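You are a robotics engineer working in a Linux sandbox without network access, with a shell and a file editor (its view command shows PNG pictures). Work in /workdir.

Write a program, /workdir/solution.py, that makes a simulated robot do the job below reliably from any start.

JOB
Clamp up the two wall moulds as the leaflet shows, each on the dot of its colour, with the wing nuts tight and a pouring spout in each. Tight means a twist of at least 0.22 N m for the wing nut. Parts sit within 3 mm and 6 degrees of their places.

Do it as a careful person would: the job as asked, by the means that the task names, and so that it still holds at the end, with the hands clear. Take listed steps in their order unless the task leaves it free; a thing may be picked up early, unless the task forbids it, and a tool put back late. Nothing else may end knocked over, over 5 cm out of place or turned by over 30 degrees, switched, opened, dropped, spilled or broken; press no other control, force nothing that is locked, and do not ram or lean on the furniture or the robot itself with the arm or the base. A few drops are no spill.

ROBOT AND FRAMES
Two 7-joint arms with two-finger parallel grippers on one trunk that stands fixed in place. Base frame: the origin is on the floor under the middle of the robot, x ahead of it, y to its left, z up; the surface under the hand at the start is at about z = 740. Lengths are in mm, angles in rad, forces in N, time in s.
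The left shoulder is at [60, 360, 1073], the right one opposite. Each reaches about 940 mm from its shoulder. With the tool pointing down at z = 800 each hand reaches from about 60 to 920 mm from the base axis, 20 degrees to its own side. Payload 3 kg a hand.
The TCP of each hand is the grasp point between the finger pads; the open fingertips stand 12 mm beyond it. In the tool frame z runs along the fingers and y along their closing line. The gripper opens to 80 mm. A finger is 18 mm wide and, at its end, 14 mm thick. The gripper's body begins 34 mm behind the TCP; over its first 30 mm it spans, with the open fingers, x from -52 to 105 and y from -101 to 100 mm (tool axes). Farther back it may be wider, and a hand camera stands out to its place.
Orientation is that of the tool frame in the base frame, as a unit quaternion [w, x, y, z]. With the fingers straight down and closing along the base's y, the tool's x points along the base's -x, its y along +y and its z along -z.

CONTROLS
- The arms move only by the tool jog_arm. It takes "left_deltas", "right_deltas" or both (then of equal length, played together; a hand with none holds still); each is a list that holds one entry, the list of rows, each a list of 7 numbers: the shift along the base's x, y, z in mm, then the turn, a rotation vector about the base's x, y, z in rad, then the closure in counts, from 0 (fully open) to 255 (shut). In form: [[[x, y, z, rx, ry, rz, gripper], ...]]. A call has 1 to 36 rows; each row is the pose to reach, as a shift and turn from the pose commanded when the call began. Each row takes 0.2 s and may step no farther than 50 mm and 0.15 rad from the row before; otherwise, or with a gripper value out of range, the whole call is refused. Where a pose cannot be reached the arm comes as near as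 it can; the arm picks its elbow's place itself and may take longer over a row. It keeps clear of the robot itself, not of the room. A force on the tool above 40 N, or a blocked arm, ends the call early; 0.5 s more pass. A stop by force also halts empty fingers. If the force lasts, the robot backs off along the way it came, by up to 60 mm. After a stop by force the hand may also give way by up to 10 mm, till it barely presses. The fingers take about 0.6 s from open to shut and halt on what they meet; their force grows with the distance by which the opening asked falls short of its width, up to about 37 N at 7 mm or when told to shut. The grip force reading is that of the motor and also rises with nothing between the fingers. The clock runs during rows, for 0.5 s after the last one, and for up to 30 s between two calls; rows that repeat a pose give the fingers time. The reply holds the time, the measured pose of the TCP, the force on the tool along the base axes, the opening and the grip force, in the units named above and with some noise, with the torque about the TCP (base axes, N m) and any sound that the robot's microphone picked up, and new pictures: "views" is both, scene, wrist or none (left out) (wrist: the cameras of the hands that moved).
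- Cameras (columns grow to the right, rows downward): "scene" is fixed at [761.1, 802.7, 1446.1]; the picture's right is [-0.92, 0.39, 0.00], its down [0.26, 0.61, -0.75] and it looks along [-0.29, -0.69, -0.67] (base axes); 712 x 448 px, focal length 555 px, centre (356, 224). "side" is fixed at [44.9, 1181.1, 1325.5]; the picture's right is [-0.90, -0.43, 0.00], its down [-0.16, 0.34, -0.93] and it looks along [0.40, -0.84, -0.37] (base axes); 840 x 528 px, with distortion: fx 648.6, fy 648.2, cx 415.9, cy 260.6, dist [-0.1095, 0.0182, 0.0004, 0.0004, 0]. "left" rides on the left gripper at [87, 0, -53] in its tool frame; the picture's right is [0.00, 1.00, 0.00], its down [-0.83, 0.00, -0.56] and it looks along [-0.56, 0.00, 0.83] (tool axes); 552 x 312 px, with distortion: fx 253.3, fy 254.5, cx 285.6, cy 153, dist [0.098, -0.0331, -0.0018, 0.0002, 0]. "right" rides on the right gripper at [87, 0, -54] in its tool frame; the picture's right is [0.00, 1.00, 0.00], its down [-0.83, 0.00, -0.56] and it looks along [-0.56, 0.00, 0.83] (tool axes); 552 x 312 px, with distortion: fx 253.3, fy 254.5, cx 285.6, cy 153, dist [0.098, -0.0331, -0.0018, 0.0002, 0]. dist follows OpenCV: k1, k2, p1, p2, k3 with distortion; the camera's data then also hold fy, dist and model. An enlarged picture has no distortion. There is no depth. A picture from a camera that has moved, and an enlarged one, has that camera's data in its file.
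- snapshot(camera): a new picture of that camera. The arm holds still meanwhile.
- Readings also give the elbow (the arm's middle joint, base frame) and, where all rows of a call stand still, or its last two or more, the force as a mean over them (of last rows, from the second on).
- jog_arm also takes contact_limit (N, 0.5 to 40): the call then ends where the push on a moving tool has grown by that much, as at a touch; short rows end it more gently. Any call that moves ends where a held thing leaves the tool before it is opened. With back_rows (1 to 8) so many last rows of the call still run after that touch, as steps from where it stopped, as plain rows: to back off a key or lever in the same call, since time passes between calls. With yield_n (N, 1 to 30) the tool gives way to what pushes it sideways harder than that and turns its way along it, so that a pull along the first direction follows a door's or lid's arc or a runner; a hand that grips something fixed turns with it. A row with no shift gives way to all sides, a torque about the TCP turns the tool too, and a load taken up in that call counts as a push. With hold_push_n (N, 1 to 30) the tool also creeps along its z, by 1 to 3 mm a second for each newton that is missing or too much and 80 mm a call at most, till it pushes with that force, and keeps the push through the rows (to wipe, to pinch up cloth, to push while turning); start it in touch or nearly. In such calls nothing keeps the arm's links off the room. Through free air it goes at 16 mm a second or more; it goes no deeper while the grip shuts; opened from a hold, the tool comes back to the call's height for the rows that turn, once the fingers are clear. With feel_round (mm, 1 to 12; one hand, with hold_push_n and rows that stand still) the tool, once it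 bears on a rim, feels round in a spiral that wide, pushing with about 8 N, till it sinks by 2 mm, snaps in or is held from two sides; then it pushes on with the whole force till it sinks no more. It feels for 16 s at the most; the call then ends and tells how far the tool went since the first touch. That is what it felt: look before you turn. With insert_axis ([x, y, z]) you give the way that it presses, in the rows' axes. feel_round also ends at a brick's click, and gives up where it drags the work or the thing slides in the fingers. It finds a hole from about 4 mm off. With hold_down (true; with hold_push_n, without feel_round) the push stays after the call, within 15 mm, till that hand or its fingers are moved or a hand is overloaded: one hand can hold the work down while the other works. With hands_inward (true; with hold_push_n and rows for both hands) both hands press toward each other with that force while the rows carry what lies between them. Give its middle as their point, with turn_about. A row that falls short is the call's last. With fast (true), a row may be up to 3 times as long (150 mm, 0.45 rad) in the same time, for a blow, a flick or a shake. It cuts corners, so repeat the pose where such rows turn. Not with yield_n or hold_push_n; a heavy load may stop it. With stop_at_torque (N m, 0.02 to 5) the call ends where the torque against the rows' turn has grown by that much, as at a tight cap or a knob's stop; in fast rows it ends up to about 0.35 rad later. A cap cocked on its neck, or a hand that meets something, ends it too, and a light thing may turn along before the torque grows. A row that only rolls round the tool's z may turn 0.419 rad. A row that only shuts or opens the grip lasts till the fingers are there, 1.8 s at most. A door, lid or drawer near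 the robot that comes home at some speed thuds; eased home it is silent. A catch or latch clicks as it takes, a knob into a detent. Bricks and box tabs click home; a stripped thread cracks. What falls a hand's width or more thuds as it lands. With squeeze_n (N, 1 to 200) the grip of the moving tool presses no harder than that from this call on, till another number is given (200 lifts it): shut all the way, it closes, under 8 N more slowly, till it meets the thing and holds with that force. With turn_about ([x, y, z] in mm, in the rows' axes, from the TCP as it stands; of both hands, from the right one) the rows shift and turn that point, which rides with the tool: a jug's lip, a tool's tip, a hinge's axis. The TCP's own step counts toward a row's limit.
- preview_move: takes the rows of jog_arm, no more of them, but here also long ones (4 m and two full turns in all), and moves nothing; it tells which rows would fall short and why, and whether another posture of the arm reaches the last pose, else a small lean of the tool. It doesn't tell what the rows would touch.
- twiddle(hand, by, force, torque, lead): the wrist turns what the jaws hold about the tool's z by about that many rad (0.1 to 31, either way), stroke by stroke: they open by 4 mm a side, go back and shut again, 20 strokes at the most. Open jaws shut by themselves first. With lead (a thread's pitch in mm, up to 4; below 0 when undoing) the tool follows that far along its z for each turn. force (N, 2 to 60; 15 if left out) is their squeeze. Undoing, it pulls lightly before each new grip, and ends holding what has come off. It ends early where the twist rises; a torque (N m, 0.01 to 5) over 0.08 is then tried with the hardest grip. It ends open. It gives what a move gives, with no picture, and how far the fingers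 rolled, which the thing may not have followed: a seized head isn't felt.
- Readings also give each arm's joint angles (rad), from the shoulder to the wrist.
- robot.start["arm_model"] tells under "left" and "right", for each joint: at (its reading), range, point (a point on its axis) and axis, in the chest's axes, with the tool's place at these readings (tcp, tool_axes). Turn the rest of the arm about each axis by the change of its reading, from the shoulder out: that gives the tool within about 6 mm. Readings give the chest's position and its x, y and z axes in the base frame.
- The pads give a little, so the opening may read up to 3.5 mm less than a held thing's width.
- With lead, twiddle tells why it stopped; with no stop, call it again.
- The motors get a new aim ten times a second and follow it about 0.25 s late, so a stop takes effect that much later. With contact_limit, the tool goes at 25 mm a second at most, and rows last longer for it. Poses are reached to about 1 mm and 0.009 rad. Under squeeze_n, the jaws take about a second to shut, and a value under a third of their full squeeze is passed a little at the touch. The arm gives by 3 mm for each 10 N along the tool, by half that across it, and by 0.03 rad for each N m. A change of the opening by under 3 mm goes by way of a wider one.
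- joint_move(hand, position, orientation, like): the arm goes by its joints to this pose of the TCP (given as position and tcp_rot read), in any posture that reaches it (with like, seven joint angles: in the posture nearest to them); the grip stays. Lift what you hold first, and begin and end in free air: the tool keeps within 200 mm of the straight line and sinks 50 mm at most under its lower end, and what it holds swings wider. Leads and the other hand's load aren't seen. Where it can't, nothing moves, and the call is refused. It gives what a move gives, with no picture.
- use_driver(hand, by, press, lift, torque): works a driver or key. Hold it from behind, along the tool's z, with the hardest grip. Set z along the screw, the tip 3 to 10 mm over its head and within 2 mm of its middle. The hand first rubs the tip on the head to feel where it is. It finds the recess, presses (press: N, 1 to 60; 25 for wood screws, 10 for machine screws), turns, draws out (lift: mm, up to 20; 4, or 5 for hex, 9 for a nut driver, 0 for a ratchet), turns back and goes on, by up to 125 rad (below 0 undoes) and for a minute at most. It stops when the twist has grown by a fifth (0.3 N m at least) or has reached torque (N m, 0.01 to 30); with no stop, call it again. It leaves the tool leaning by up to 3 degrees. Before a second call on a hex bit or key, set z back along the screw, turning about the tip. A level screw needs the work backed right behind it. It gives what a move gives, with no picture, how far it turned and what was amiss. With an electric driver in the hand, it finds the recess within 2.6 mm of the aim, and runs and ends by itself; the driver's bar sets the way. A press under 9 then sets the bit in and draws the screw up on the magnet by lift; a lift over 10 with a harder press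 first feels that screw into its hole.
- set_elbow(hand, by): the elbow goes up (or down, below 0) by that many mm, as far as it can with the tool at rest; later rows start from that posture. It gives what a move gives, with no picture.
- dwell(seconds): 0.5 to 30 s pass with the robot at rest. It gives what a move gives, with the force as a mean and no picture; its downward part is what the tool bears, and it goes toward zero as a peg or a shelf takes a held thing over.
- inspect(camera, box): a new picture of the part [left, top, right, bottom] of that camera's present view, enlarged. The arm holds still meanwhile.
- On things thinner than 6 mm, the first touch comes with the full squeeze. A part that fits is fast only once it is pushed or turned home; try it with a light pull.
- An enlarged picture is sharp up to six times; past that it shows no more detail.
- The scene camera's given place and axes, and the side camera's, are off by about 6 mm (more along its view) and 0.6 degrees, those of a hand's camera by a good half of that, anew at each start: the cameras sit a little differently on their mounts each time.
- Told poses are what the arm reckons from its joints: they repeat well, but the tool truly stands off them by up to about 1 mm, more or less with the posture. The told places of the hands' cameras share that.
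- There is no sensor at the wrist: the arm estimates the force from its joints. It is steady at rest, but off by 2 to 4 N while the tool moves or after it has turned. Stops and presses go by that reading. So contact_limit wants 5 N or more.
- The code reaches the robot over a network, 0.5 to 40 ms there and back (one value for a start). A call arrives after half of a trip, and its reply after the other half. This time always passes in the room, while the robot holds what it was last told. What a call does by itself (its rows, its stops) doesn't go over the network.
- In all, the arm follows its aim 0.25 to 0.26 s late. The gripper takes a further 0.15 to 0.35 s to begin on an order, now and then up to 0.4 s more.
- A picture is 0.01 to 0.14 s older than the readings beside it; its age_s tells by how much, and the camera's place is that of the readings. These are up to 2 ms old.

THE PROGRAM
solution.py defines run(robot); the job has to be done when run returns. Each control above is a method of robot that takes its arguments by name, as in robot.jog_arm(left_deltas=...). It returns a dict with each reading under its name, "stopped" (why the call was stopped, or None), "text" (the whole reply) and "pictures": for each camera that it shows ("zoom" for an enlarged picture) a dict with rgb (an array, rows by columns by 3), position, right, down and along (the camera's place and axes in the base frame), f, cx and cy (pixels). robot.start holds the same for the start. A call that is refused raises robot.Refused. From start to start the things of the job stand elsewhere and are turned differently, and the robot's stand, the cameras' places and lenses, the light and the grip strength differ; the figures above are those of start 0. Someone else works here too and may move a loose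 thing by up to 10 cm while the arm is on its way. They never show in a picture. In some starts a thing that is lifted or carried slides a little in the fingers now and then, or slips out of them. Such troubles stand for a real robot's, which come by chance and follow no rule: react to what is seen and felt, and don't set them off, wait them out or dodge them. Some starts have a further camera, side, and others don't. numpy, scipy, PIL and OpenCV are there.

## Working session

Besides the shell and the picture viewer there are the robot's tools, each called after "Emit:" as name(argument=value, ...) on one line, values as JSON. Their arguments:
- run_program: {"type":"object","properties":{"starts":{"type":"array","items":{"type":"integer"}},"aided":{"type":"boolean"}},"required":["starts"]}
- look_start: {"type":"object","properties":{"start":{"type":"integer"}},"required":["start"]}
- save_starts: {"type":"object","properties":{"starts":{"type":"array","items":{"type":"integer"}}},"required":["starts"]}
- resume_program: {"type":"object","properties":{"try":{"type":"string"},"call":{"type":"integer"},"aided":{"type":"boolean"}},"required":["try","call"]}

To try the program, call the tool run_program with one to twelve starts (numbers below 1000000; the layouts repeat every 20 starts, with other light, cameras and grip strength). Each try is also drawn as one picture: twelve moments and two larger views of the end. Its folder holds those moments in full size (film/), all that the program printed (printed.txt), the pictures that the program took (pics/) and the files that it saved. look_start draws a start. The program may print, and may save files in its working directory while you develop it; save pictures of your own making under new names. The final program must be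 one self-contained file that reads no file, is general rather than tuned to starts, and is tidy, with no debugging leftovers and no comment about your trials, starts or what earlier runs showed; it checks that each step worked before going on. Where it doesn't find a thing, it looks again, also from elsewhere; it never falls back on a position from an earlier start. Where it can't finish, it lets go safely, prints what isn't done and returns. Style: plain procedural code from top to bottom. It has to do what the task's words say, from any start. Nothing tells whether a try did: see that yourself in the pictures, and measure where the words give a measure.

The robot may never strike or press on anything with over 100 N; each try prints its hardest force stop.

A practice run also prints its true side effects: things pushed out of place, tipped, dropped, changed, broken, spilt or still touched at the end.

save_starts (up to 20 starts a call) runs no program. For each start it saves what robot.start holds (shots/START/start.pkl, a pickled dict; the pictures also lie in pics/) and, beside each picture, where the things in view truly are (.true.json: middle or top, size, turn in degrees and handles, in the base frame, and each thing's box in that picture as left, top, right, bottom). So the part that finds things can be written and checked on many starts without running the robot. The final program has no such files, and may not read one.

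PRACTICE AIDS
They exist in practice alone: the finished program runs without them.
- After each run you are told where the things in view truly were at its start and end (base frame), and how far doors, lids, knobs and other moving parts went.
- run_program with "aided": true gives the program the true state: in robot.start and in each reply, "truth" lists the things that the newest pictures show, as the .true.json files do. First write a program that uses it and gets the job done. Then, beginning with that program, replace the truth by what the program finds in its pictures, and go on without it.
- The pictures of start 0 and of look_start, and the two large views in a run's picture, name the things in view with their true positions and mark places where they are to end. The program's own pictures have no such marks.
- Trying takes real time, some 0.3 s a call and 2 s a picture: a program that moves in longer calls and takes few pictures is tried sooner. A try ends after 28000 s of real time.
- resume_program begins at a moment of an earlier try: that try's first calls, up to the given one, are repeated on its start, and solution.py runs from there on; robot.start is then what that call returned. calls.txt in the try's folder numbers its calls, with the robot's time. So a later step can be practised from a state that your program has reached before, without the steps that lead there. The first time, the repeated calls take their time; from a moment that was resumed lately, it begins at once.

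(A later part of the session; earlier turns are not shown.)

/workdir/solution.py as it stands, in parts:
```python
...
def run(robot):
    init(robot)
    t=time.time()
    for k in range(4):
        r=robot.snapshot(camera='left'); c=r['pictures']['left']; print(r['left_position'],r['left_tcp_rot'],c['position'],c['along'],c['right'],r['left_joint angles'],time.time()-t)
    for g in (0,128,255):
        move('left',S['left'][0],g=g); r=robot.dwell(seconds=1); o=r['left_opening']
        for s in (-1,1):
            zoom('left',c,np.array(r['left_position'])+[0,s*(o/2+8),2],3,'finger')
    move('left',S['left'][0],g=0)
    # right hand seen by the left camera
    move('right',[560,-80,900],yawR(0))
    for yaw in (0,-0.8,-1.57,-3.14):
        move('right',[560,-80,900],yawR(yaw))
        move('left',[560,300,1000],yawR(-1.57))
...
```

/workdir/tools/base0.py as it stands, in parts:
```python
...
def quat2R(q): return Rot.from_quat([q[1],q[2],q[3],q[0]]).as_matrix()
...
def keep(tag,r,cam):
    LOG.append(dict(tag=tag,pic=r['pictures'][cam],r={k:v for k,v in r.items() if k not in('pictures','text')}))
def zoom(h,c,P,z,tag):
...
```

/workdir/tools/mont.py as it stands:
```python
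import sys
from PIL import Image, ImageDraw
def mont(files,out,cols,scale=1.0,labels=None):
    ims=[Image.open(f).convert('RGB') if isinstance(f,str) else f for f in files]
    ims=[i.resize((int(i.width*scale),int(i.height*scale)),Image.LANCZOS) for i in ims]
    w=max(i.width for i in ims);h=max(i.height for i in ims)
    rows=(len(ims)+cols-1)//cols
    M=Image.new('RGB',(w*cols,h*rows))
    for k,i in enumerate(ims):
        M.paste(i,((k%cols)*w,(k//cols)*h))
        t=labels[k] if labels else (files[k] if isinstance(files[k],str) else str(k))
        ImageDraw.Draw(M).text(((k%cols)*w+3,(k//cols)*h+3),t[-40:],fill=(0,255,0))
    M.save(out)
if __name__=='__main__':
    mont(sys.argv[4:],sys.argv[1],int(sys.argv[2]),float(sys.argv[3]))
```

Emit:
run_program(starts=[0])

```text
start 0: the program crashed; ended at 0 s after 1 calls; force stops 0; side effects: none; picture: runs/003_start0/film.png
truly, at the start (base frame, mm): clamp plate middle [695.0, 45.0, 787.0], turned -90.0 degrees; keyed mould half middle [632.0, 401.0, 758.0], turned -84.0 degrees; holed mould half middle [686.0, 282.0, 760.0], turned -111.0 degrees; pouring spout middle [455.0, 90.0, 763.0], turned -10.0 degrees; keyed mould half middle [770.0, -271.0, 762.0], turned -60.0 degrees; holed mould half middle [644.0, -303.0, 757.0], turned 95.0 degrees; pouring spout middle [468.0, 389.0, 763.0], turned -84.0 degrees; clamp bar middle [494.0, -89.0, 756.0], turned -4.0 degrees; wing nut middle [705.0, -167.0, 761.0], turned 145.0 degrees; wing nut middle [791.0, -112.0, 761.0], turned 125.0 degrees; wing nut middle [619.0, -191.0, 761.0], turned 82.0 degrees; moulding work board middle [655.0, 45.0, 758.0], turned -90.0 degrees
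truly, at the end (base frame, mm): clamp plate middle [695.0, 45.0, 787.0], turned -90.0 degrees; keyed mould half middle [632.0, 401.0, 758.0], turned -84.0 degrees; holed mould half middle [686.0, 282.0, 760.0], turned -111.0 degrees; pouring spout middle [455.0, 90.0, 763.0], turned -10.0 degrees; keyed mould half middle [770.0, -271.0, 762.0], turned -60.0 degrees; holed mould half middle [644.0, -303.0, 757.0], turned 95.0 degrees; pouring spout middle [468.0, 389.0, 763.0], turned -84.0 degrees; clamp bar middle [494.0, -89.0, 756.0], turned -4.0 degrees; wing nut middle [705.0, -167.0, 761.0], turned 145.0 degrees; wing nut middle [791.0, -112.0, 761.0], turned 125.0 degrees; wing nut middle [619.0, -191.0, 761.0], turned 82.0 degrees; moulding work board middle [655.0, 45.0, 758.0], turned -90.0 degrees
Traceback (most recent call last):
  File "solution.py", line 48, in run
    r=robot.snapshot(camera='left'); c=r['pictures']['left']; print(r['left_position'],r['left_tcp_rot'],c['position'],c['along'],c['right'],r['left_joint angles'],time.time()-t)
                                                                    ~^^^^^^^^^^^^^^^^^
KeyError: 'left_position'
```

```bash
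cd /workdir; ls runs runs/*3_start0; head -c 1500 runs/003_start0/printed.txt
```

```text
runs:
002_start0
003_start0

runs/003_start0:
calls.txt
film
film.png
pics
printed.txt
solution.py
Traceback (most recent call last):
  File "solution.py", line 48, in run
    r=robot.snapshot(camera='left'); c=r['pictures']['left']; print(r['left_position'],r['left_tcp_rot'],c['position'],c['along'],c['right'],r['left_joint angles'],time.time()-t)
                                                                    ~^^^^^^^^^^^^^^^^^
KeyError: 'left_position'
```

```bash
cd /workdir; sed -i "s/r={k:v for k,v in r.items() if k not in('pictures','text')}))/r={k:v for k,v in S['r'].items() if k not in('pictures','text')},cmd={h:list(S[h]) for h in('left','right')},truth=r.get('truth')))/" tools/base0.py solution.py
sed -i "s/c=r\['pictures'\]\['left'\]; print(r\['left_position'\]/c=r['pictures']['left']; print(r.keys(),r['text']); r=robot.dwell(seconds=0.5); print(r['left_position']/; s/r=robot.dwell(seconds=1); o=/r=S['r']=robot.dwell(seconds=1); o=/" solution.py
```

```text
(no output)
```

Emit:
run_program(starts=[0], aided=true)

```text
start 0: the program ran to its end; ended at 118 s after 129 calls; force stops 0; side effects: none; picture: runs/004_start0/film.png
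truly, at the start (base frame, mm): clamp plate middle [695.0, 45.0, 787.0], turned -90.0 degrees; keyed mould half middle [632.0, 401.0, 758.0], turned -84.0 degrees; holed mould half middle [686.0, 282.0, 760.0], turned -111.0 degrees; pouring spout middle [455.0, 90.0, 763.0], turned -10.0 degrees; keyed mould half middle [770.0, -271.0, 762.0], turned -60.0 degrees; holed mould half middle [644.0, -303.0, 757.0], turned 95.0 degrees; pouring spout middle [468.0, 389.0, 763.0], turned -84.0 degrees; clamp bar middle [494.0, -89.0, 756.0], turned -4.0 degrees; wing nut middle [705.0, -167.0, 761.0], turned 145.0 degrees; wing nut middle [791.0, -112.0, 761.0], turned 125.0 degrees; wing nut middle [619.0, -191.0, 761.0], turned 82.0 degrees; moulding work board middle [655.0, 45.0, 758.0], turned -90.0 degrees
truly, at the end (base frame, mm): clamp plate middle [695.0, 45.0, 787.0], turned -90.0 degrees; keyed mould half middle [632.0, 401.0, 758.0], turned -84.0 degrees; holed mould half middle [686.0, 282.0, 760.0], turned -111.0 degrees; pouring spout middle [455.0, 90.0, 763.0], turned -10.0 degrees; keyed mould half middle [770.0, -271.0, 762.0], turned -60.0 degrees; holed mould half middle [644.0, -303.0, 757.0], turned 95.0 degrees; pouring spout middle [468.0, 389.0, 763.0], turned -84.0 degrees; clamp bar middle [494.0, -89.0, 756.0], turned -4.0 degrees; wing nut middle [705.0, -167.0, 761.0], turned 145.0 degrees; wing nut middle [791.0, -112.0, 761.0], turned 125.0 degrees; wing nut middle [619.0, -191.0, 761.0], turned 82.0 degrees; moulding work board middle [655.0, 45.0, 758.0], turned -90.0 degrees; moulding leaflet middle [932.0, 27.0, 873.0], turned -88.0 degrees
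dict_keys(['stopped', 'text', 'taken', 'truth', 'pictures']) taken
[549.1, 312.4, 1088.1] [0.0, 0.0, 1.0, 0.0] [ 462.9  312.4 1141.5] [ 5.629e-01 -2.000e-04 -8.265e-01] [-5.e-04  1.e+00 -5.e-04] [0.009, -0.182, 0.084, 2.231, 0.017, 1.091, 0.084] 1.4520652294158936
dict_keys(['stopped', 'text', 'taken', 'truth', 'pictures']) taken
[549.1, 312.3, 1088.1] [0.0, 0.0, 1.0, 0.0] [ 462.8  312.6 1141.5] [ 5.629e-01  4.000e-04 -8.265e-01] [-1.1e-03  1.0e+00 -1.0e-04] [0.009, -0.182, 0.084, 2.231, 0.017, 1.091, 0.084] 2.6795895099639893
dict_keys(['stopped', 'text', 'taken', 'truth', 'pictures']) taken
[549.1, 312.3, 1088.1] [0.0, 0.0, 1.0, 0.0] [ 462.8  312.5 1141.5] [ 5.629e-01  4.000e-04 -8.265e-01] [-1.1e-03  1.0e+00 -1.0e-04] [0.009, -0.182, 0.084, 2.231, 0.017, 1.091, 0.084] 3.8029134273529053
dict_keys(['stopped', 'text', 'taken', 'truth', 'pictures']) taken
[549.1, 312.3, 1088.1] [0.0, 0.0, 1.0, 0.0] [ 462.8  312.6 1141.5] [ 5.629e-01  4.000e-04 -8.265e-01] [-1.e-03  1.e+00 -1.e-04] [0.009, -0.182, 0.084, 2.231, 0.017, 1.091, 0.084] 4.9231956005096436
[0.419, 0.553, -0.028, 1.7, 0.016, 0.888, 0.391] None
[0.372, 1.244, -0.169, 0.454, 0.276, 1.819, 0.3] None
[0.379, 1.368, -0.377, 0.241, 0.48, 1.906, 0.311] None
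[0.407, 1.307, -0.382, 0.363, 0.473, 1.868, 0.288] None
[0.311, 1.445, -0.499, 0.105, 0.696, 1.944, 0.307] None
[0.391, 1.44, -0.752, 0.108, 0.787, 1.943, 0.017] None
[0.384, 1.452, -0.997, 0.108, 1.086, 1.941, 0.209] None
[0.375, 1.456, -1.059, 0.101, 1.166, 1.944, 0.234] None
123.99841260910034 69
```

```bash
cd /workdir; ls runs runs/*4_start0; head -c 2000 runs/004_start0/printed.txt
```

```text
runs:
002_start0
003_start0
004_start0

runs/004_start0:
calls.txt
film
film.png
log.pkl
pics
printed.txt
solution.py
dict_keys(['stopped', 'text', 'taken', 'truth', 'pictures']) taken
[549.1, 312.4, 1088.1] [0.0, 0.0, 1.0, 0.0] [ 462.9  312.4 1141.5] [ 5.629e-01 -2.000e-04 -8.265e-01] [-5.e-04  1.e+00 -5.e-04] [0.009, -0.182, 0.084, 2.231, 0.017, 1.091, 0.084] 1.4520652294158936
dict_keys(['stopped', 'text', 'taken', 'truth', 'pictures']) taken
[549.1, 312.3, 1088.1] [0.0, 0.0, 1.0, 0.0] [ 462.8  312.6 1141.5] [ 5.629e-01  4.000e-04 -8.265e-01] [-1.1e-03  1.0e+00 -1.0e-04] [0.009, -0.182, 0.084, 2.231, 0.017, 1.091, 0.084] 2.6795895099639893
dict_keys(['stopped', 'text', 'taken', 'truth', 'pictures']) taken
[549.1, 312.3, 1088.1] [0.0, 0.0, 1.0, 0.0] [ 462.8  312.5 1141.5] [ 5.629e-01  4.000e-04 -8.265e-01] [-1.1e-03  1.0e+00 -1.0e-04] [0.009, -0.182, 0.084, 2.231, 0.017, 1.091, 0.084] 3.8029134273529053
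dict_keys(['stopped', 'text', 'taken', 'truth', 'pictures']) taken
[549.1, 312.3, 1088.1] [0.0, 0.0, 1.0, 0.0] [ 462.8  312.6 1141.5] [ 5.629e-01  4.000e-04 -8.265e-01] [-1.e-03  1.e+00 -1.e-04] [0.009, -0.182, 0.084, 2.231, 0.017, 1.091, 0.084] 4.9231956005096436
[0.419, 0.553, -0.028, 1.7, 0.016, 0.888, 0.391] None
[0.372, 1.244, -0.169, 0.454, 0.276, 1.819, 0.3] None
[0.379, 1.368, -0.377, 0.241, 0.48, 1.906, 0.311] None
[0.407, 1.307, -0.382, 0.363, 0.473, 1.868, 0.288] None
[0.311, 1.445, -0.499, 0.105, 0.696, 1.944, 0.307] None
[0.391, 1.44, -0.752, 0.108, 0.787, 1.943, 0.017] None
[0.384, 1.452, -0.997, 0.108, 1.086, 1.941, 0.209] None
[0.375, 1.456, -1.059, 0.101, 1.166, 1.944, 0.234] None
123.99841260910034 69
```

```bash
cd /workdir; python3 - <<'E'
import pickle,sys,numpy as np
sys.path.insert(0,'tools')
from mont import mont
from PIL import Image
L=pickle.load(open('runs/004_start0/log.pkl','rb'))
for i,l in enumerate(L):
    if 'box' not in l: print(i,l['tag'],l['r'][l['hand']+'_position'],l['cmd'][l['hand']][0].round(),l['r'][l['hand']+'_joint angles'],l['r']['clock'],[k for k in l['r'] if not k.startswith(('left_','right_','chest','truth','clock','stopped'))] if i in(16,18) else '')
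mont([Image.fromarray(l['pic']['rgb']) for l in L[:14] if 'box' in l]+[Image.fromarray(L[k]['pic']['rgb']) for k in (6,15)],'view/a.png',3,1.2)
E
```

```text
6 hand [560.7, 199.5, 1000.6] [ 560.  200. 1000.] [0.08, 0.077, -0.031, 2.293, 1.154, 1.122, -2.258] 20.8 
8 hand [560.2, 199.4, 1000.1] [ 560.  200. 1000.] [0.082, 0.075, -0.033, 2.297, 1.155, 1.121, -2.262] 26.6 
10 hand [560.2, 199.2, 1000.4] [ 560.  200. 1000.] [0.084, 0.075, -0.035, 2.297, 1.161, 1.121, -2.264] 32.3 
12 hand [560.4, 199.6, 1000.7] [ 560.  200. 1000.] [0.086, 0.075, -0.037, 2.295, 1.155, 1.121, -2.264] 38.8 
14 plate [682.7, 101.4, 913.6] [683. 102. 913.] [0.419, 0.553, -0.028, 1.7, 0.016, 0.888, 0.391] 51.0 
16 plate [737.6, 100.2, 907.7] [740. 102. 907.] [0.372, 1.244, -0.169, 0.454, 0.276, 1.819, 0.3] 53.5 ["left joints allow a turn about the tool's z of"]
18 plate [736.5, 102.8, 906.1] [628. 102. 897.] [0.379, 1.368, -0.377, 0.241, 0.48, 1.906, 0.311] 55.1 ['left hand out of reach, approached as far as the arm can', "left joints allow a turn about the tool's z of"]
20 plate [737.6, 102.2, 906.2] [709.  46. 902.] [0.407, 1.307, -0.382, 0.363, 0.473, 1.868, 0.288] 56.1 
22 plate [739.3, 115.4, 906.6] [709. 158. 902.] [0.311, 1.445, -0.499, 0.105, 0.696, 1.944, 0.307] 57.8 
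24 plate [737.0, 103.5, 911.3] [695. 103. 923.] [0.391, 1.44, -0.752, 0.108, 0.787, 1.943, 0.017] 59.0 
26 plate [739.8, 102.3, 911.4] [695. 101. 923.] [0.384, 1.452, -0.997, 0.108, 1.086, 1.941, 0.209] 60.0 
28 plate [740.1, 102.7, 912.2] [664. 130. 947.] [0.375, 1.456, -1.059, 0.101, 1.166, 1.944, 0.234] 60.8 
30 stud [759.9, 99.3, 888.9] [677. 160. 881.] [0.494, 1.524, -1.504, 0.112, 1.25, 1.833, -0.309] 63.1 
33 keyed [760.5, 100.4, 888.8] [588. 401. 873.] [0.49, 1.524, -1.503, 0.108, 1.25, 1.831, -0.307] 63.9 
35 keyed [762.4, 102.2, 888.8] [640. 411. 881.] [0.681, 1.506, -1.489, 0.456, 1.222, 1.82, -0.401] 64.9 
37 keyed [783.9, 54.7, 879.8] [661. 364. 872.] [0.586, 1.066, -0.209, 0.925, -0.188, 1.194, -1.894] 68.2 
39 holed [764.6, -26.4, 880.9] [642. 282. 873.] [1.004, 1.03, -0.613, 1.293, -0.206, 0.663, -0.546] 71.4 
41 holed [783.7, -23.8, 884.0] [694. 292. 881.] [0.733, 1.349, -0.499, 0.485, -0.014, 1.309, -0.475] 73.7 
43 holed [800.9, -62.9, 875.9] [715. 245. 872.] [0.517, 1.321, 0.01, 0.497, -0.019, 1.086, -2.128] 76.7 
45 spout [509.3, 80.0, 875.7] [424. 389. 871.] [0.349, 0.26, 0.337, 2.449, -2.07, 0.813, 0.815] 80.5 
47 spout [561.8, 90.7, 883.4] [476. 399. 879.] [0.204, 0.428, 0.436, 2.053, -0.874, 0.991, 0.377] 82.9 
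49 spout [582.8, 43.7, 875.4] [497. 352. 870.] [-0.253, 0.565, 0.777, 2.11, -0.822, 0.497, -1.546] 86.2 
51 nut [582.1, -193.9, 862.6] [ 583. -191.  863.] [1.731, 1.107, -1.302, 2.311, 1.63, 0.73, -1.414] 90.2 
53 nut [615.5, -208.9, 868.2] [ 616. -206.  868.] [1.401, 1.004, -1.3, 2.077, 1.36, 1.168, -2.78] 93.0 
55 nut [635.6, -237.8, 857.7] [ 636. -235.  858.] [1.166, 1.126, -1.306, 1.897, 1.429, 1.536, -0.239] 97.4 
57 keyedb [733.3, -274.0, 866.8] [ 734. -271.  867.] [1.255, 1.323, -1.326, 1.874, 1.653, 0.942, -1.477] 100.2 
59 keyedb [767.0, -289.0, 872.2] [ 767. -286.  872.] [0.895, 1.274, -1.297, 1.48, 1.429, 1.408, -2.742] 103.0 
61 keyedb [787.0, -317.5, 862.3] [ 787. -315.  862.] [0.583, 1.332, -1.234, 1.126, 1.464, 1.686, -0.073] 107.4 
63 bar [411.2, -91.4, 900.6] [412. -89. 900.] [2.484, 1.408, -1.513, 2.635, 1.607, 1.004, -0.962] 110.2 
65 bar [485.1, -143.4, 914.0] [ 485. -141.  914.] [1.969, 1.192, -1.623, 2.424, 1.475, 1.374, -2.669] 113.2 
67 bar [510.0, -131.9, 916.5] [ 510. -130.  917.] [1.737, 1.187, -1.595, 2.257, 1.503, 1.66, -0.099] 117.6 
```

View /workdir/view/a.png

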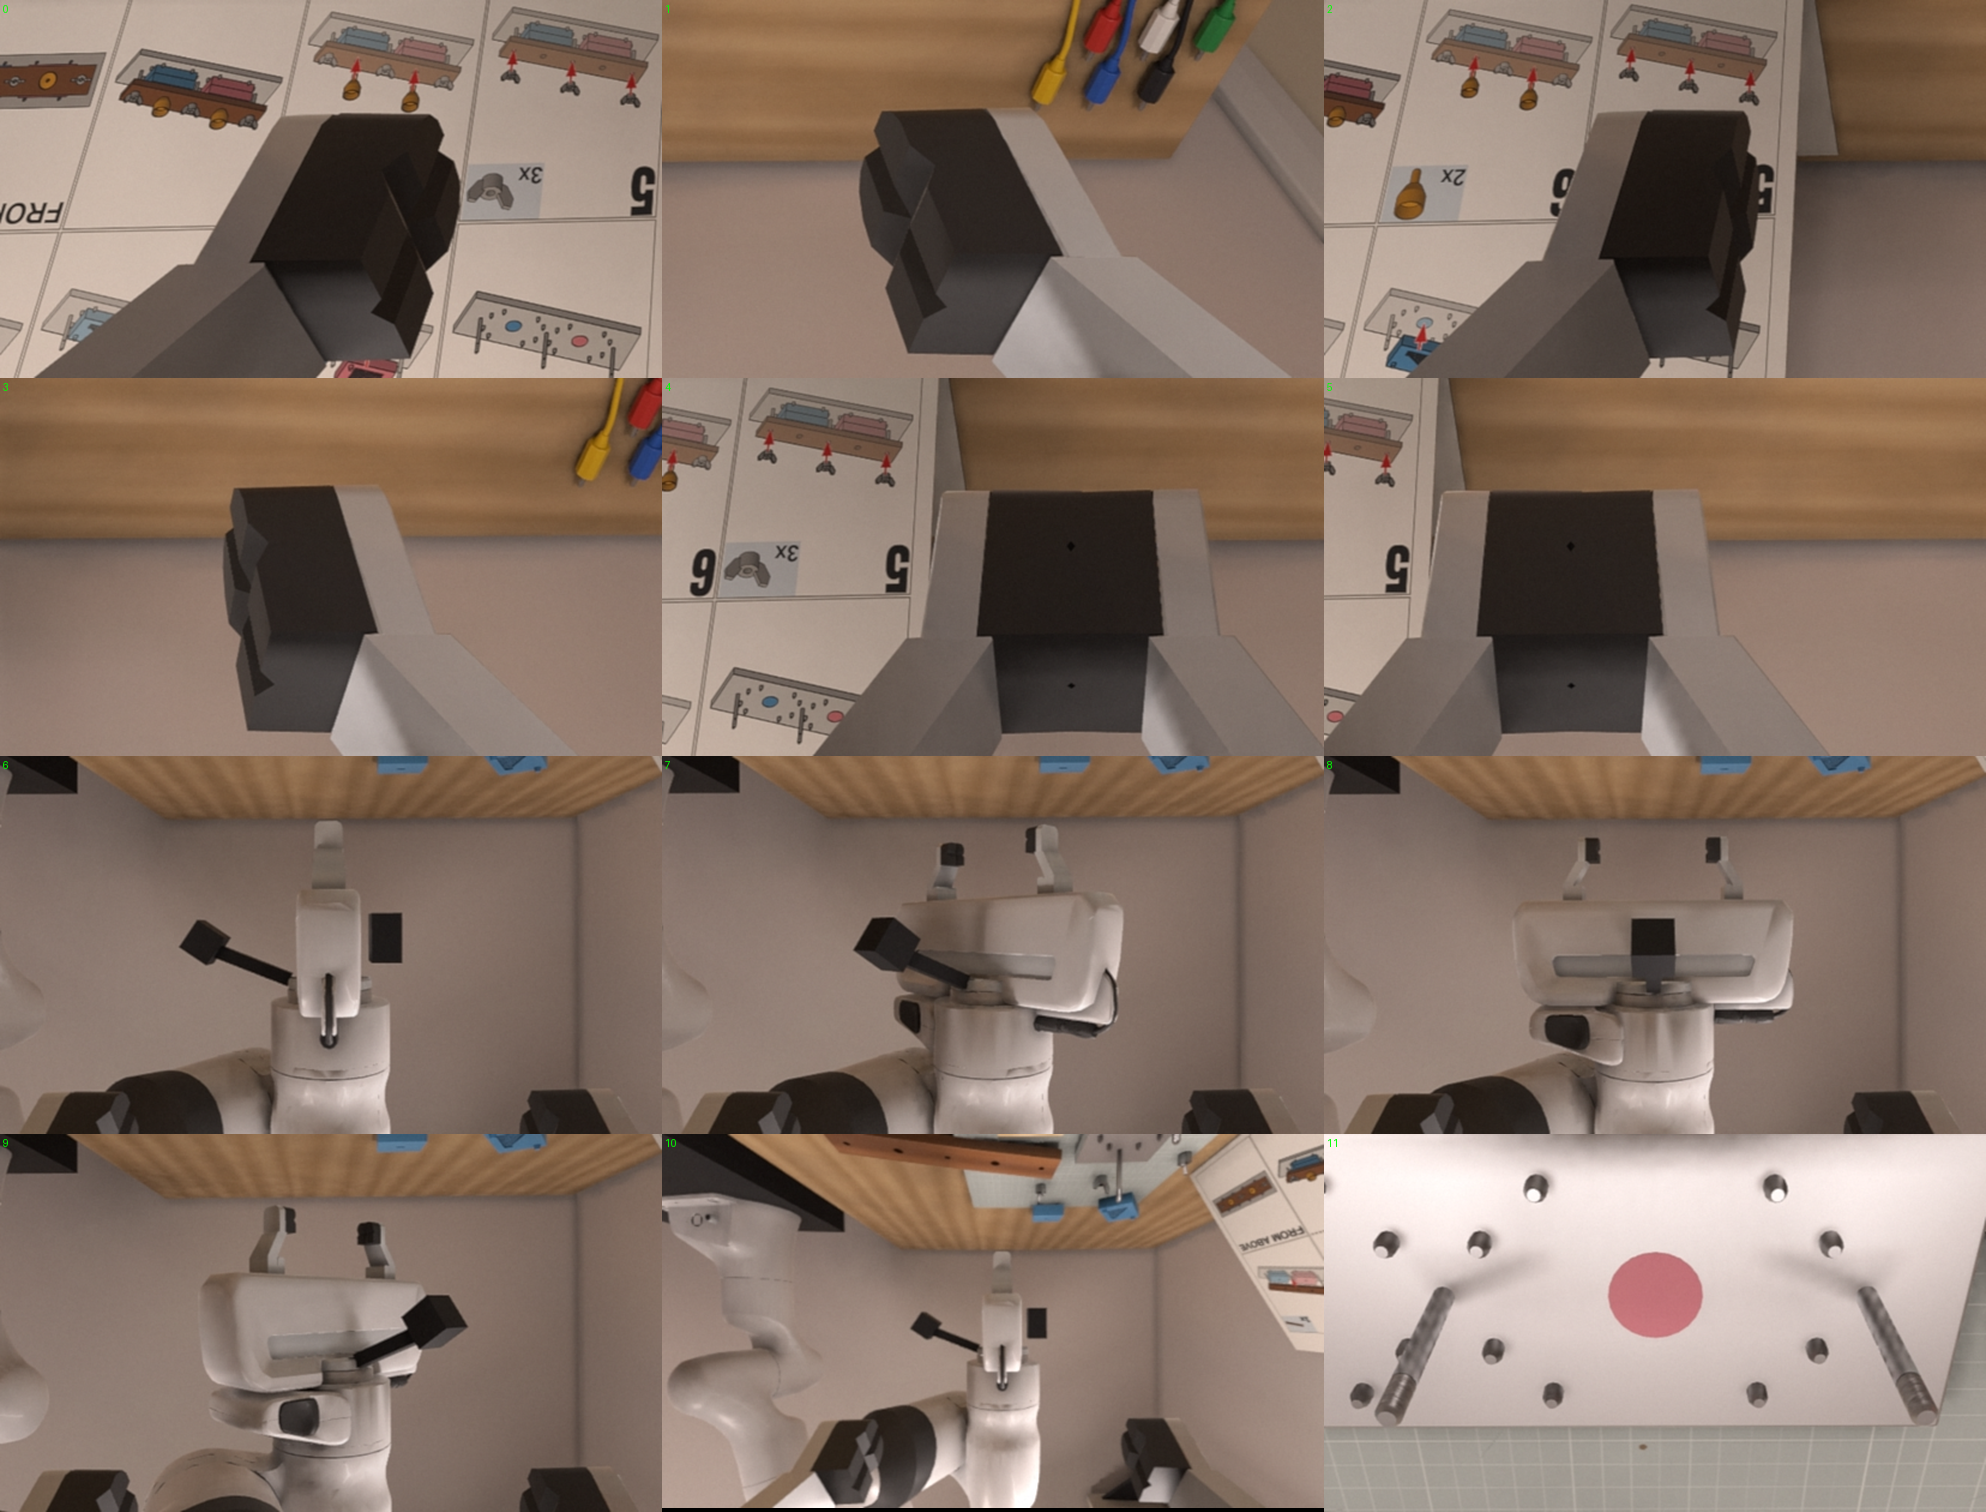

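```bash
cd /workdir
python3 - <<'E'
import pickle,sys,numpy as np
sys.path.insert(0,'tools')
from base0 import *
np.set_printoptions(precision=4,suppress=True)
L=pickle.load(open('runs/004_start0/log.pkl','rb'))
for h in('left','right'):
    M=[]
    for l in L:
        if l['hand']==h:
            R=quat2R(l['r'][h+'_tcp_rot']);c=l['pic']
            M.append(np.r_[R.T@(c['position']-l['r'][h+'_position']),R.T@c['along'],R.T@c['right']])
    print(h,np.median(M,0),np.std(M,0))
for s in range(8):
    d=pickle.load(open(f'shots/{s}/start.pkl','rb'))
    for h in ('left','right'):
        R=quat2R(d[h+'_tcp_rot']);c=d['pictures'][h]
        print(s,h,np.r_[R.T@(c['position']-d[h+'_position']),R.T@c['along'],R.T@c['right']])
# hand geometry
def back(l,u,v,axis,val):
    c=l['pic'];R=quat2R(l['r']['right_tcp_rot']);p=np.array(l['r']['right_position'])
    d=R.T@(c['along']+c['right']*(u/1.2-c['cx'])/c['f']+c['down']*(v/1.2-c['cy'])/c['f']);o=R.T@(c['position']-p)
    return (o+d*(val-o[axis])/d[axis]).round(1)
l=L[7]
for n,u,v,y in(('cam',196,920,12),('cam',180,946,12),('cam',212,963,12),('cam',229,935,12),('stalk',222,947,4),('stalk',291,973,4),('box',370,913,20),('box',402,913,20),('box',402,962,20),('body',299,890,95),('body',358,890,95),('fing',315,822,50),('fing',342,822,50),('fing',312,885,60),('fl',272,1000,0),('fl',389,1000,0)):
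    print(n,back(l,u,v-756,1,y))
l=L[11]
for n,u,v,x in(('tip',1598,838,9),('tip',1581,839,9),('pad',1599,863,9),('pad',1586,863,9),('f',1577,862,9),('f',1566,885,10),('f',1563,900,10),('f',1585,900,10),('body',1520,902,15),('body',1790,902,15),('body',1514,912,15),('cam',1632,919,95),('cam',1674,919,95),('body',1530,1003,25)):
    print(n,back(l,u-1324,v-756,0,x))
E
```

```text
left [ 86.5254   0.2741 -53.4967  -0.5619   0.0004   0.8272   0.0007   1.
   0.0001] [0.388  0.333  0.2092 0.001  0.0009 0.0007 0.0009 0.     0.0009]
right [ 86.6255   0.0006 -53.2837  -0.5627   0.001    0.8267   0.0011   1.
  -0.0003] [0.3214 0.2632 0.1707 0.001  0.0011 0.0007 0.001  0.     0.0008]
0 left [ 86.4      0.2    -53.4     -0.5629   0.0004   0.8265   0.001    1.
   0.0001]
0 right [ 86.4002  -0.0272 -53.2     -0.5621   0.0004   0.8271   0.0001   1.
  -0.0005]
1 left [ 87.       0.1    -53.4     -0.5619  -0.0016   0.8272  -0.0013   1.
   0.0011]
1 right [ 86.9957   0.2518 -53.0741  -0.5622  -0.0007   0.827   -0.0013   1.
  -0.0001]
2 left [ 86.1     -0.1    -53.4     -0.5623  -0.0002   0.827    0.0013   1.
   0.0012]
2 right [ 86.5     -0.4    -53.2     -0.5617  -0.0002   0.8273   0.002    1.
   0.0015]
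3 left [ 86.607   -0.3    -53.4269  -0.5628   0.0007   0.8267   0.0003   1.
  -0.0006]
3 right [ 87.1     -0.2    -53.1     -0.562    0.0012   0.8272   0.001    1.
  -0.0009]
4 left [ 86.3004  -0.1274 -53.2     -0.5637  -0.0003   0.826   -0.001    1.
  -0.0003]
4 right [ 86.7     -0.5062 -53.0991  -0.5625   0.0011   0.8268   0.0003   1.
  -0.0011]
5 left [ 86.9938  -0.2    -53.1741  -0.5618  -0.0009   0.8272   0.001    1.
   0.0018]
5 right [ 86.7      0.1    -53.      -0.563   -0.0008   0.8264   0.0007   1.
   0.0015]
6 left [ 86.4068   0.1    -53.3273  -0.5628  -0.0004   0.8267  -0.0005   1.
   0.0002]
6 right [ 86.3008  -0.3274 -53.2     -0.5622  -0.001    0.827   -0.0016   1.
   0.0001]
7 left [ 86.5      0.3    -53.5     -0.562    0.0001   0.8271  -0.0003   1.
  -0.0003]
7 right [ 86.4     -0.4    -53.2     -0.5627   0.0001   0.8267   0.0006   1.
   0.0002]
cam [ 97.5  12.  -51. ]
cam [109.1  12.  -69.8]
cam [ 85.9  12.  -82.2]
cam [ 73.6  12.  -61.9]
stalk [ 80.4   4.  -70.8]
stalk [ 29.4   4.  -90.1]
box [-28.   20.  -46.4]
box [-50.6  20.  -46.5]
box [-50.6  20.  -81.2]
body [ 17.   95.  -36.3]
body [-15.9  95.  -36.4]
fing [ 9.7 50.  11.6]
fing [-7.8 50.  11.5]
fing [ 11.3  60.  -30.3]
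fl [  43.9    0.  -110.6]
fl [ -43.5    0.  -110.7]
tip [  9.  -41.4  10.4]
tip [  9.  -53.8   9.7]
pad [  9.  -40.7  -7.8]
pad [  9.  -50.2  -7.8]
f [  9.  -56.7  -7.1]
f [ 10.  -64.6 -24. ]
f [ 10.  -66.8 -34.9]
f [ 10.  -50.8 -34.9]
body [ 15.  -96.6 -36.6]
body [ 15.   97.2 -36.6]
body [  15.  -100.9  -43.8]
cam [ 95.  -12.7 -50.5]
cam [ 95.   10.7 -50.5]
body [  25.   -87.  -107.6]
```

```bash
cd /workdir; mkdir -p src exp; cat > src/a_head.py <<'E'
"""Clamp up two wall moulds: keyed halves, holed halves, bar, wing nuts, pouring spouts.

Lengths are in mm and angles in rad. A pose is a 4 x 4 matrix in the base frame.
"""
import itertools

import cv2
import numpy as np
from scipy.spatial import ConvexHull
from scipy.spatial.transform import Rotation

HANDS = ("left", "right")
SIDE = {"left": 1, "right": -1}
UP = np.array([0.0, 0.0, 1.0])

state = {}


class Trouble(Exception):
    """A step did not work; it may be tried again."""


# ---------------------------------------------------------------- poses

def shift(x=0.0, y=0.0, z=0.0):
    pose = np.eye(4)
    pose[:3, 3] = x, y, z
    return pose


def turn(x=0.0, y=0.0, z=0.0):
    pose = np.eye(4)
    pose[:3, :3] = Rotation.from_rotvec([x, y, z]).as_matrix()
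    return pose


def inv(pose):
    return np.linalg.inv(pose)


def apply(pose, points):
    return np.asarray(points, float) @ pose[:3, :3].T + pose[:3, 3]


def rotvec(pose):
    return Rotation.from_matrix(pose[:3, :3]).as_rotvec()


def norm(vectors):
    return np.linalg.norm(vectors, axis=-1)


def unit(vectors):
    return vectors / np.maximum(norm(vectors), 1e-9)[..., None]


def yaw_of(pose):
    return np.arctan2(pose[1, 0], pose[0, 0])


def tilt_of(pose):
    return np.arccos(np.clip(pose[2, 2], -1, 1))


def wrap(angle, period=2 * np.pi):
    return (angle + period / 2) % period - period / 2


def nudge(pose, step):
    """The pose after a small shift and turn in its own axes."""
    return pose @ shift(*step[:3]) @ turn(*step[3:])


DOWN = turn(y=np.pi)
MOUNT = shift(86.6, 0, -53.3) @ turn(y=-0.597) @ turn(z=np.pi / 2)

E
cat > src/b_arm.py <<'E'

# ---------------------------------------------------------------- arms

def call(name, **arguments):
    reply = getattr(state["robot"], name)(**arguments)
    if "left_position" in reply:
        state["reading"] = reply
    return reply


def reading(hand, name):
    return np.array(state["reading"][f"{hand}_{name}"], float)


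def tool_pose(hand):
    pose = shift(*reading(hand, "position"))
    pose[:3, :3] = Rotation.from_quat(np.roll(reading(hand, "tcp_rot"), -1)).as_matrix()
    return pose


def arm_model(start, hand):
    """Joint axes and tool pose of an arm in the base frame."""
    told = start["arm_model"][hand]
    chest = shift(*start["chest position"])
    chest[:3, :3] = np.transpose(start["chest axes"])
    tool = shift(*told["tcp"])
    tool[:3, :3] = np.transpose(told["tool_axes"])
    limits = np.array(told["range"]) + [0.15, -0.15]
    limits[3, 0] = 0.74  # short of the stretched elbow, where the arm loses its way
    limits[5, 0] = 0.25  # short of the stretched wrist
    return {"at": np.array(told["at"]), "limits": limits, "tool": chest @ tool,
            "points": apply(chest, told["point"]), "axes": unit(np.array(told["axis"]) @ chest[:3, :3].T)}


def forward(hand, joints):
    """Tool poses, joint axes and points on them, for rows of joint angles."""
    arm = state["arms"][hand]
    motion = np.tile(np.eye(4), (len(joints), 1, 1))
    step = motion.copy()
    axes, points = [], []
    for axis, point, angle in zip(arm["axes"], arm["points"], (joints - arm["at"]).T):
        axes.append(motion[:, :3, :3] @ axis)
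        points.append(motion[:, :3, :3] @ point + motion[:, :3, 3])
        step[:, :3, :3] = Rotation.from_rotvec(np.outer(angle, axis)).as_matrix()
        step[:, :3, 3] = point - step[:, :3, :3] @ point
        motion = motion @ step
    return motion @ arm["tool"], np.stack(axes, 1), np.stack(points, 1)


def solve_arm(hand, poses):
    """Elbow-up joint angles for tool poses, and which of the poses are in safe reach."""
    arm = state["arms"][hand]
    poses = np.reshape(poses, (-1, 4, 4))
    low, high = arm["limits"].T
    free = [0, 1, 3, 4, 5]
    joints = np.tile([0, 0.5, 0, 1.8, 0, 1.0, 0], (len(poses), 1))
    for _ in range(16):
        tool, axes, points = forward(hand, joints)
        miss = np.hstack([poses[:, :3, 3] - tool[:, :3, 3], 300 * (poses[:, :3, 2] - tool[:, :3, 2])])
        rates = np.concatenate([np.cross(axes, tool[:, None, :3, 3] - points),
                                300 * np.cross(axes, tool[:, None, :3, 2])], 2)[:, free]
        step = np.linalg.solve(rates @ rates.transpose(0, 2, 1) + 25 * np.eye(5), rates @ miss[..., None])[..., 0]
        joints[:, free] += step / np.maximum(1, np.abs(step).max(1, keepdims=True) / 0.4)
        joints = np.clip(joints, low, high)
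    have, want = tool[:, :3, 0], poses[:, :3, 0]
    roll = np.arctan2((np.cross(have, want) * axes[:, 6]).sum(1), (have * want).sum(1))
    middle = (low[6] + high[6]) / 2
    joints[:, 6] = middle + wrap(roll - middle)
    return joints, (norm(miss) < 0.5) & (joints[:, 6] > low[6]) & (joints[:, 6] < high[6])


def in_reach(hand, pose):
    return bool(solve_arm(hand, pose)[1].all())


def roll_sign(hand):
    """+1 where the last joint counts a roll about the tool's z as positive."""
    arm = state["arms"][hand]
    return np.sign(arm["axes"][6] @ arm["tool"][:3, 2])


def between(hand, start, end, fractions):
    """Poses on the straight way from start to end, rolling the way that the wrist allows."""
    first, last = solve_arm(hand, [start, end])[0][:, 6]
    roll = roll_sign(hand) * (last - first)
    rest = rotvec(end @ turn(z=-roll) @ inv(start))
    poses = []
    for part in fractions:
        pose = turn(*rest * part) @ start @ turn(z=roll * part)
        pose[:3, 3] = start[:3, 3] + part * (end[:3, 3] - start[:3, 3])
        poses.append(pose)
    return poses


def send(hand, start, poses, **options):
    """One jog through the poses, which are reckoned from the start pose."""
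    closure = float(np.clip(255 * (1 - state["gap"][hand] / 80), 0, 255))
    rows = [[*(pose[:3, 3] - start[:3, 3]).tolist(), *rotvec(pose @ inv(start)).tolist(), closure] for pose in poses]
    return call("jog_arm", **{f"{hand}_deltas": [rows]}, **options)


def move(hand, *targets, stride=40.0, **options):
    """Straight moves through the targets, easing in and out, at most stride mm a row."""
    start = tool_pose(hand)
    poses = [start]
    for target in targets:
        rough = between(hand, poses[-1], target, np.linspace(0, 1, 9))
        angle = 8 * max(norm(rotvec(b @ inv(a))) for a, b in zip(rough, rough[1:]))
        count = int(1.3 * max(norm(target[:3, 3] - poses[-1][:3, 3]) / stride, angle / 0.13)) + 1
        even = np.arange(1, count + 1) / count
        poses += between(hand, poses[-1], target, even - 0.3 * np.sin(2 * np.pi * even) / (2 * np.pi))
    poses = poses[1:] + poses[-1:]
    while poses:
        count = next((k for k, pose in enumerate(poses[:36]) if norm(rotvec(pose @ inv(start))) > 2.4), 36)
        reply = send(hand, start, poses[:count], **options)
        if reply["stopped"]:
            break
        start, poses = poses[:count][-1], poses[count:]
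    return reply

E
cat > exp/dev.py <<'E'

import pickle, time
LOG = []
def dev_init(robot):
    state.update(robot=robot, reading=robot.start, gap={h: 80.0 for h in HANDS}, arms={h: arm_model(robot.start, h) for h in HANDS})
def dev_zoom(hand, P, z, tag):
    c = state["robot"].start["pictures"][hand]
    q = apply(inv(tool_pose(hand) @ MOUNT), P)
    u = cv2.projectPoints(q[None], np.zeros(3), np.zeros(3), np.array([[c["f"], 0, c["cx"]], [0, c["fy"], c["cy"]], [0, 0, 1]]), c["dist"])[0].ravel()
    w, h = 552 / z, 312 / z
    l = int(np.clip(u[0] - w / 2, 0, 552 - w)); t = int(np.clip(u[1] - h / 2, 0, 312 - h))
    r = call("inspect", camera=hand, box=[l, t, int(l + w), int(t + h)])
    LOG.append(dict(tag=tag, hand=hand, pic=r["pictures"]["zoom"], tool=tool_pose(hand), r={k: v for k, v in state["reading"].items() if k not in ("pictures", "text", "truth")}, truth=r.get("truth")))
def dev_look(hand, P, yaw, pitch, roll, d):
    R = turn(z=yaw) @ turn(y=pitch) @ turn(x=roll) @ DOWN
    T = shift(*P) @ R @ shift(*-(MOUNT[:3, 3] + d * np.array([-0.42, 0, 0.907])))
    q, ok = solve_arm(hand, T)
    if not ok[0]:
        print("unreachable", P, yaw, pitch, roll, q.round(2)); return False
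    r = move(hand, T)
    print(hand, q[0].round(2), reading(hand, "joint angles").round(2), (tool_pose(hand) - T)[:3, 3].round(1), rotvec(tool_pose(hand) @ inv(T)).round(3), r["stopped"])
    return True
E
cat > exp/e1.py <<'E'

def run(robot):
    dev_init(robot)
    move("right", shift(400, -450, 1000) @ DOWN)
    for hand in HANDS:
        s = SIDE[hand]
        P = np.array([695, 45 + 57 * s, 770])
        for yaw, pitch, roll, d in ((0,0,0,220),(0,0.25,0,220),(0,-0.45,0,220),(0,0.1,.4,220),(0,0.1,-.4,220),(1.2,0.1,0,230),(-1.5,0.1,0,230),(-3,0.4,0,240),(-2.8,0,0,220)):
            if dev_look(hand, P, yaw * s, pitch, roll, d):
                dev_zoom(hand, P + [0, 0, 15], 2.5, "plate")
                if roll == 0 and abs(pitch) < .3: dev_zoom(hand, P, 1, "plate")
        dev_look(hand, P, 0, 0, 0, 260)
        if hand == "left":
            dev_look(hand, [695,160,800], 0, -0.5, 0, 150); dev_zoom(hand, [695,160,812], 6, "stud"); dev_zoom(hand, [690,140,765], 5, "stud")
            L = (([632,401,765],'keyed',3),([686,282,765],'holed',3),([468,389,763],'spout',4),([555,280,770],'block',2))
        else:
            L = (([619,-191,761],'nut',6),([770,-271,765],'keyedb',3),([494,-89,760],'bar',1.5))
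        for P, tag, z in L:
            for yaw, pitch in ((0,-0.5),(-1.5,-0.35),(-0.9,0.35)):
                if dev_look(hand, P, yaw * s, pitch, 0, 240 if tag == 'bar' else 190): dev_zoom(hand, P, z, tag)
        move(hand, shift(400, 450 * s, 1000) @ DOWN)
        for g in (80, 40, 0):
            state["gap"][hand] = g; move(hand, tool_pose(hand)); call("dwell", seconds=1)
            for y in ((-1, 1) if g else (0,)):
                dev_zoom(hand, apply(tool_pose(hand), [0, y * (g / 2 + 10), -4]), 3, "finger")
        state["gap"][hand] = 80
    pickle.dump(LOG, open("log.pkl", "wb"))
E
cat src/a_head.py src/b_arm.py exp/dev.py exp/e1.py > solution.py
```

```text
(no output)
```

Emit:
run_program(starts=[0], aided=true)

```text
start 0: the program ran to its end; ended at 134 s after 100 calls; force stops 0; side effects: none; picture: runs/005_start0/film.png
truly, at the start (base frame, mm): clamp plate middle [695.0, 45.0, 787.0], turned -90.0 degrees; keyed mould half middle [632.0, 401.0, 758.0], turned -84.0 degrees; holed mould half middle [686.0, 282.0, 760.0], turned -111.0 degrees; pouring spout middle [455.0, 90.0, 763.0], turned -10.0 degrees; keyed mould half middle [770.0, -271.0, 762.0], turned -60.0 degrees; holed mould half middle [644.0, -303.0, 757.0], turned 95.0 degrees; pouring spout middle [468.0, 389.0, 763.0], turned -84.0 degrees; clamp bar middle [494.0, -89.0, 756.0], turned -4.0 degrees; wing nut middle [705.0, -167.0, 761.0], turned 145.0 degrees; wing nut middle [791.0, -112.0, 761.0], turned 125.0 degrees; wing nut middle [619.0, -191.0, 761.0], turned 82.0 degrees; moulding work board middle [655.0, 45.0, 758.0], turned -90.0 degrees
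truly, at the end (base frame, mm): clamp plate middle [695.0, 45.0, 787.0], turned -90.0 degrees; keyed mould half middle [632.0, 401.0, 758.0], turned -84.0 degrees; holed mould half middle [686.0, 282.0, 760.0], turned -111.0 degrees; pouring spout middle [455.0, 90.0, 763.0], turned -10.0 degrees; keyed mould half middle [770.0, -271.0, 762.0], turned -60.0 degrees; holed mould half middle [644.0, -303.0, 757.0], turned 95.0 degrees; pouring spout middle [468.0, 389.0, 763.0], turned -84.0 degrees; clamp bar middle [494.0, -89.0, 756.0], turned -4.0 degrees; wing nut middle [705.0, -167.0, 761.0], turned 145.0 degrees; wing nut middle [791.0, -112.0, 761.0], turned 125.0 degrees; wing nut middle [619.0, -191.0, 761.0], turned 82.0 degrees; yellow plug middle [390.0, 658.0, 746.0], turned -91.0 degrees; red plug middle [342.0, 675.0, 746.0], turned -91.0 degrees; blue plug middle [390.0, 692.0, 746.0], turned -91.0 degrees; white plug middle [342.0, 709.0, 746.0], turned -91.0 degrees; black plug middle [390.0, 726.0, 746.0], turned -91.0 degrees
.42  0.48  0.57 -1.89] [-0.4 -0.7  0.2] [-0.004 -0.006  0.001] None
left [ 0.28  0.39  0.    2.03 -0.24  1.02 -0.47] [ 0.02  0.4   0.27  2.03 -0.36  1.05 -0.38] [0.2 0.4 0.4] [ 0.006 -0.001  0.005] None
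right [0.5  0.69 0.   1.46 0.   0.99 0.51] [ 0.37  0.7   0.18  1.46 -0.13  1.    0.58] [-0.4 -1.   0.4] [-0.002  0.002  0.002] None
unreachable [695 -12 770] 0 0.25 0 [[0.45 1.09 0.   0.74 0.11 1.55 0.44]]
right [ 0.54  0.46  0.    2.01 -0.69  0.36  1.16] [ 0.64  0.46 -0.1   2.02 -0.6   0.33  1.1 ] [0.5 0.5 0.3] [0.006 0.    0.001] None
right [0.35 0.65 0.   1.58 0.52 0.92 0.04] [0.01 0.7  0.41 1.6  0.19 0.86 0.23] [-0.1 -0.1 -0.7] [-0.007  0.001 -0.004] None
unreachable [695 -12 770] 0 0.1 -0.4 [[ 0.64  1.19  0.    0.74 -0.29  1.76  0.75]]
right [0.47 0.69 0.   1.44 0.12 1.   1.61] [0.44 0.68 0.05 1.45 0.08 1.   1.63] [-0.3  0.2  0.1] [-0.003 -0.004  0.002] None
right [ 0.53  0.74  0.    1.33 -0.09  1.13 -0.93] [ 0.24  0.79  0.4   1.32 -0.4   1.17 -0.78] [ 0.4 -0.3  0.5] [-0.003 -0.002  0.001] None
right [ 0.57  0.47  0.    1.89 -0.52  0.53 -2.01] [ 0.08  0.55  0.55  1.85 -0.9   0.68 -1.8 ] [0.4 0.2 0.3] [-0.003  0.001 -0.004] None
right [ 0.5   0.72  0.    1.41  0.    1.01 -2.3 ] [ 0.04  0.83  0.64  1.39 -0.52  1.08 -2.04] [-0.3  0.2 -0.4] [ 0.004 -0.003 -0.002] None
right [0.52 0.59 0.   1.52 0.   1.02 0.52] [ 0.37  0.6   0.18  1.52 -0.12  1.02  0.58] [ 0.1 -0.2  0.1] [ 0.002 -0.002  0.002] None
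unreachable [619, -191, 761] 0 -0.5 0 [[ 0.19  0.28  0.    2.36 -1.49  0.25  1.66]]
right [ 0.19  0.35  0.    2.17  0.61  0.62 -1.81] [-0.5   0.44  0.68  2.2   0.15  0.52 -1.5 ] [-0.3  0.1  0.5] [ 0.006 -0.002  0.   ] None
right [ 0.38  0.64  0.    1.63 -0.18  1.18 -0.42] [ 0.18  0.66  0.25  1.62 -0.34  1.22 -0.32] [ 0.2 -0.6 -0.7] [-0.005  0.002 -0.004] None
unreachable [770, -271, 765] 0 -0.5 0 [[ 0.07  0.51  0.    2.08 -0.59  0.25  0.66]]
right [ 0.01  0.71  0.    1.55  0.45  0.91 -1.77] [-0.42  0.79  0.54  1.56 -0.03  0.86 -1.51] [-0.3 -0.3  0.3] [0.001 0.002 0.002] None
unreachable [770, -271, 765] 0.9 0.35 0 [[ 0.23  1.2   0.    0.74 -0.22  1.6  -0.62]]
right [ 0.61 -0.03  0.    2.68 -1.33  0.29  1.87] [ 0.46 -0.04  0.15  2.68 -1.31  0.29  1.86] [0.3 0.6 0.3] [-0.001  0.003 -0.004] None
right [ 0.41  0.03  0.    2.54  0.68  0.5  -1.69] [ 0.43  0.03 -0.02  2.54  0.69  0.5  -1.69] [0.  0.1 0.1] [ 0.001 -0.002  0.007] None
right [ 0.61  0.38  0.    1.91 -0.1   1.19 -0.23] [ 0.68  0.38 -0.08  1.92 -0.08  1.18 -0.25] [-0.3 -0.1 -0.2] [ 0.001 -0.004 -0.003] None
```

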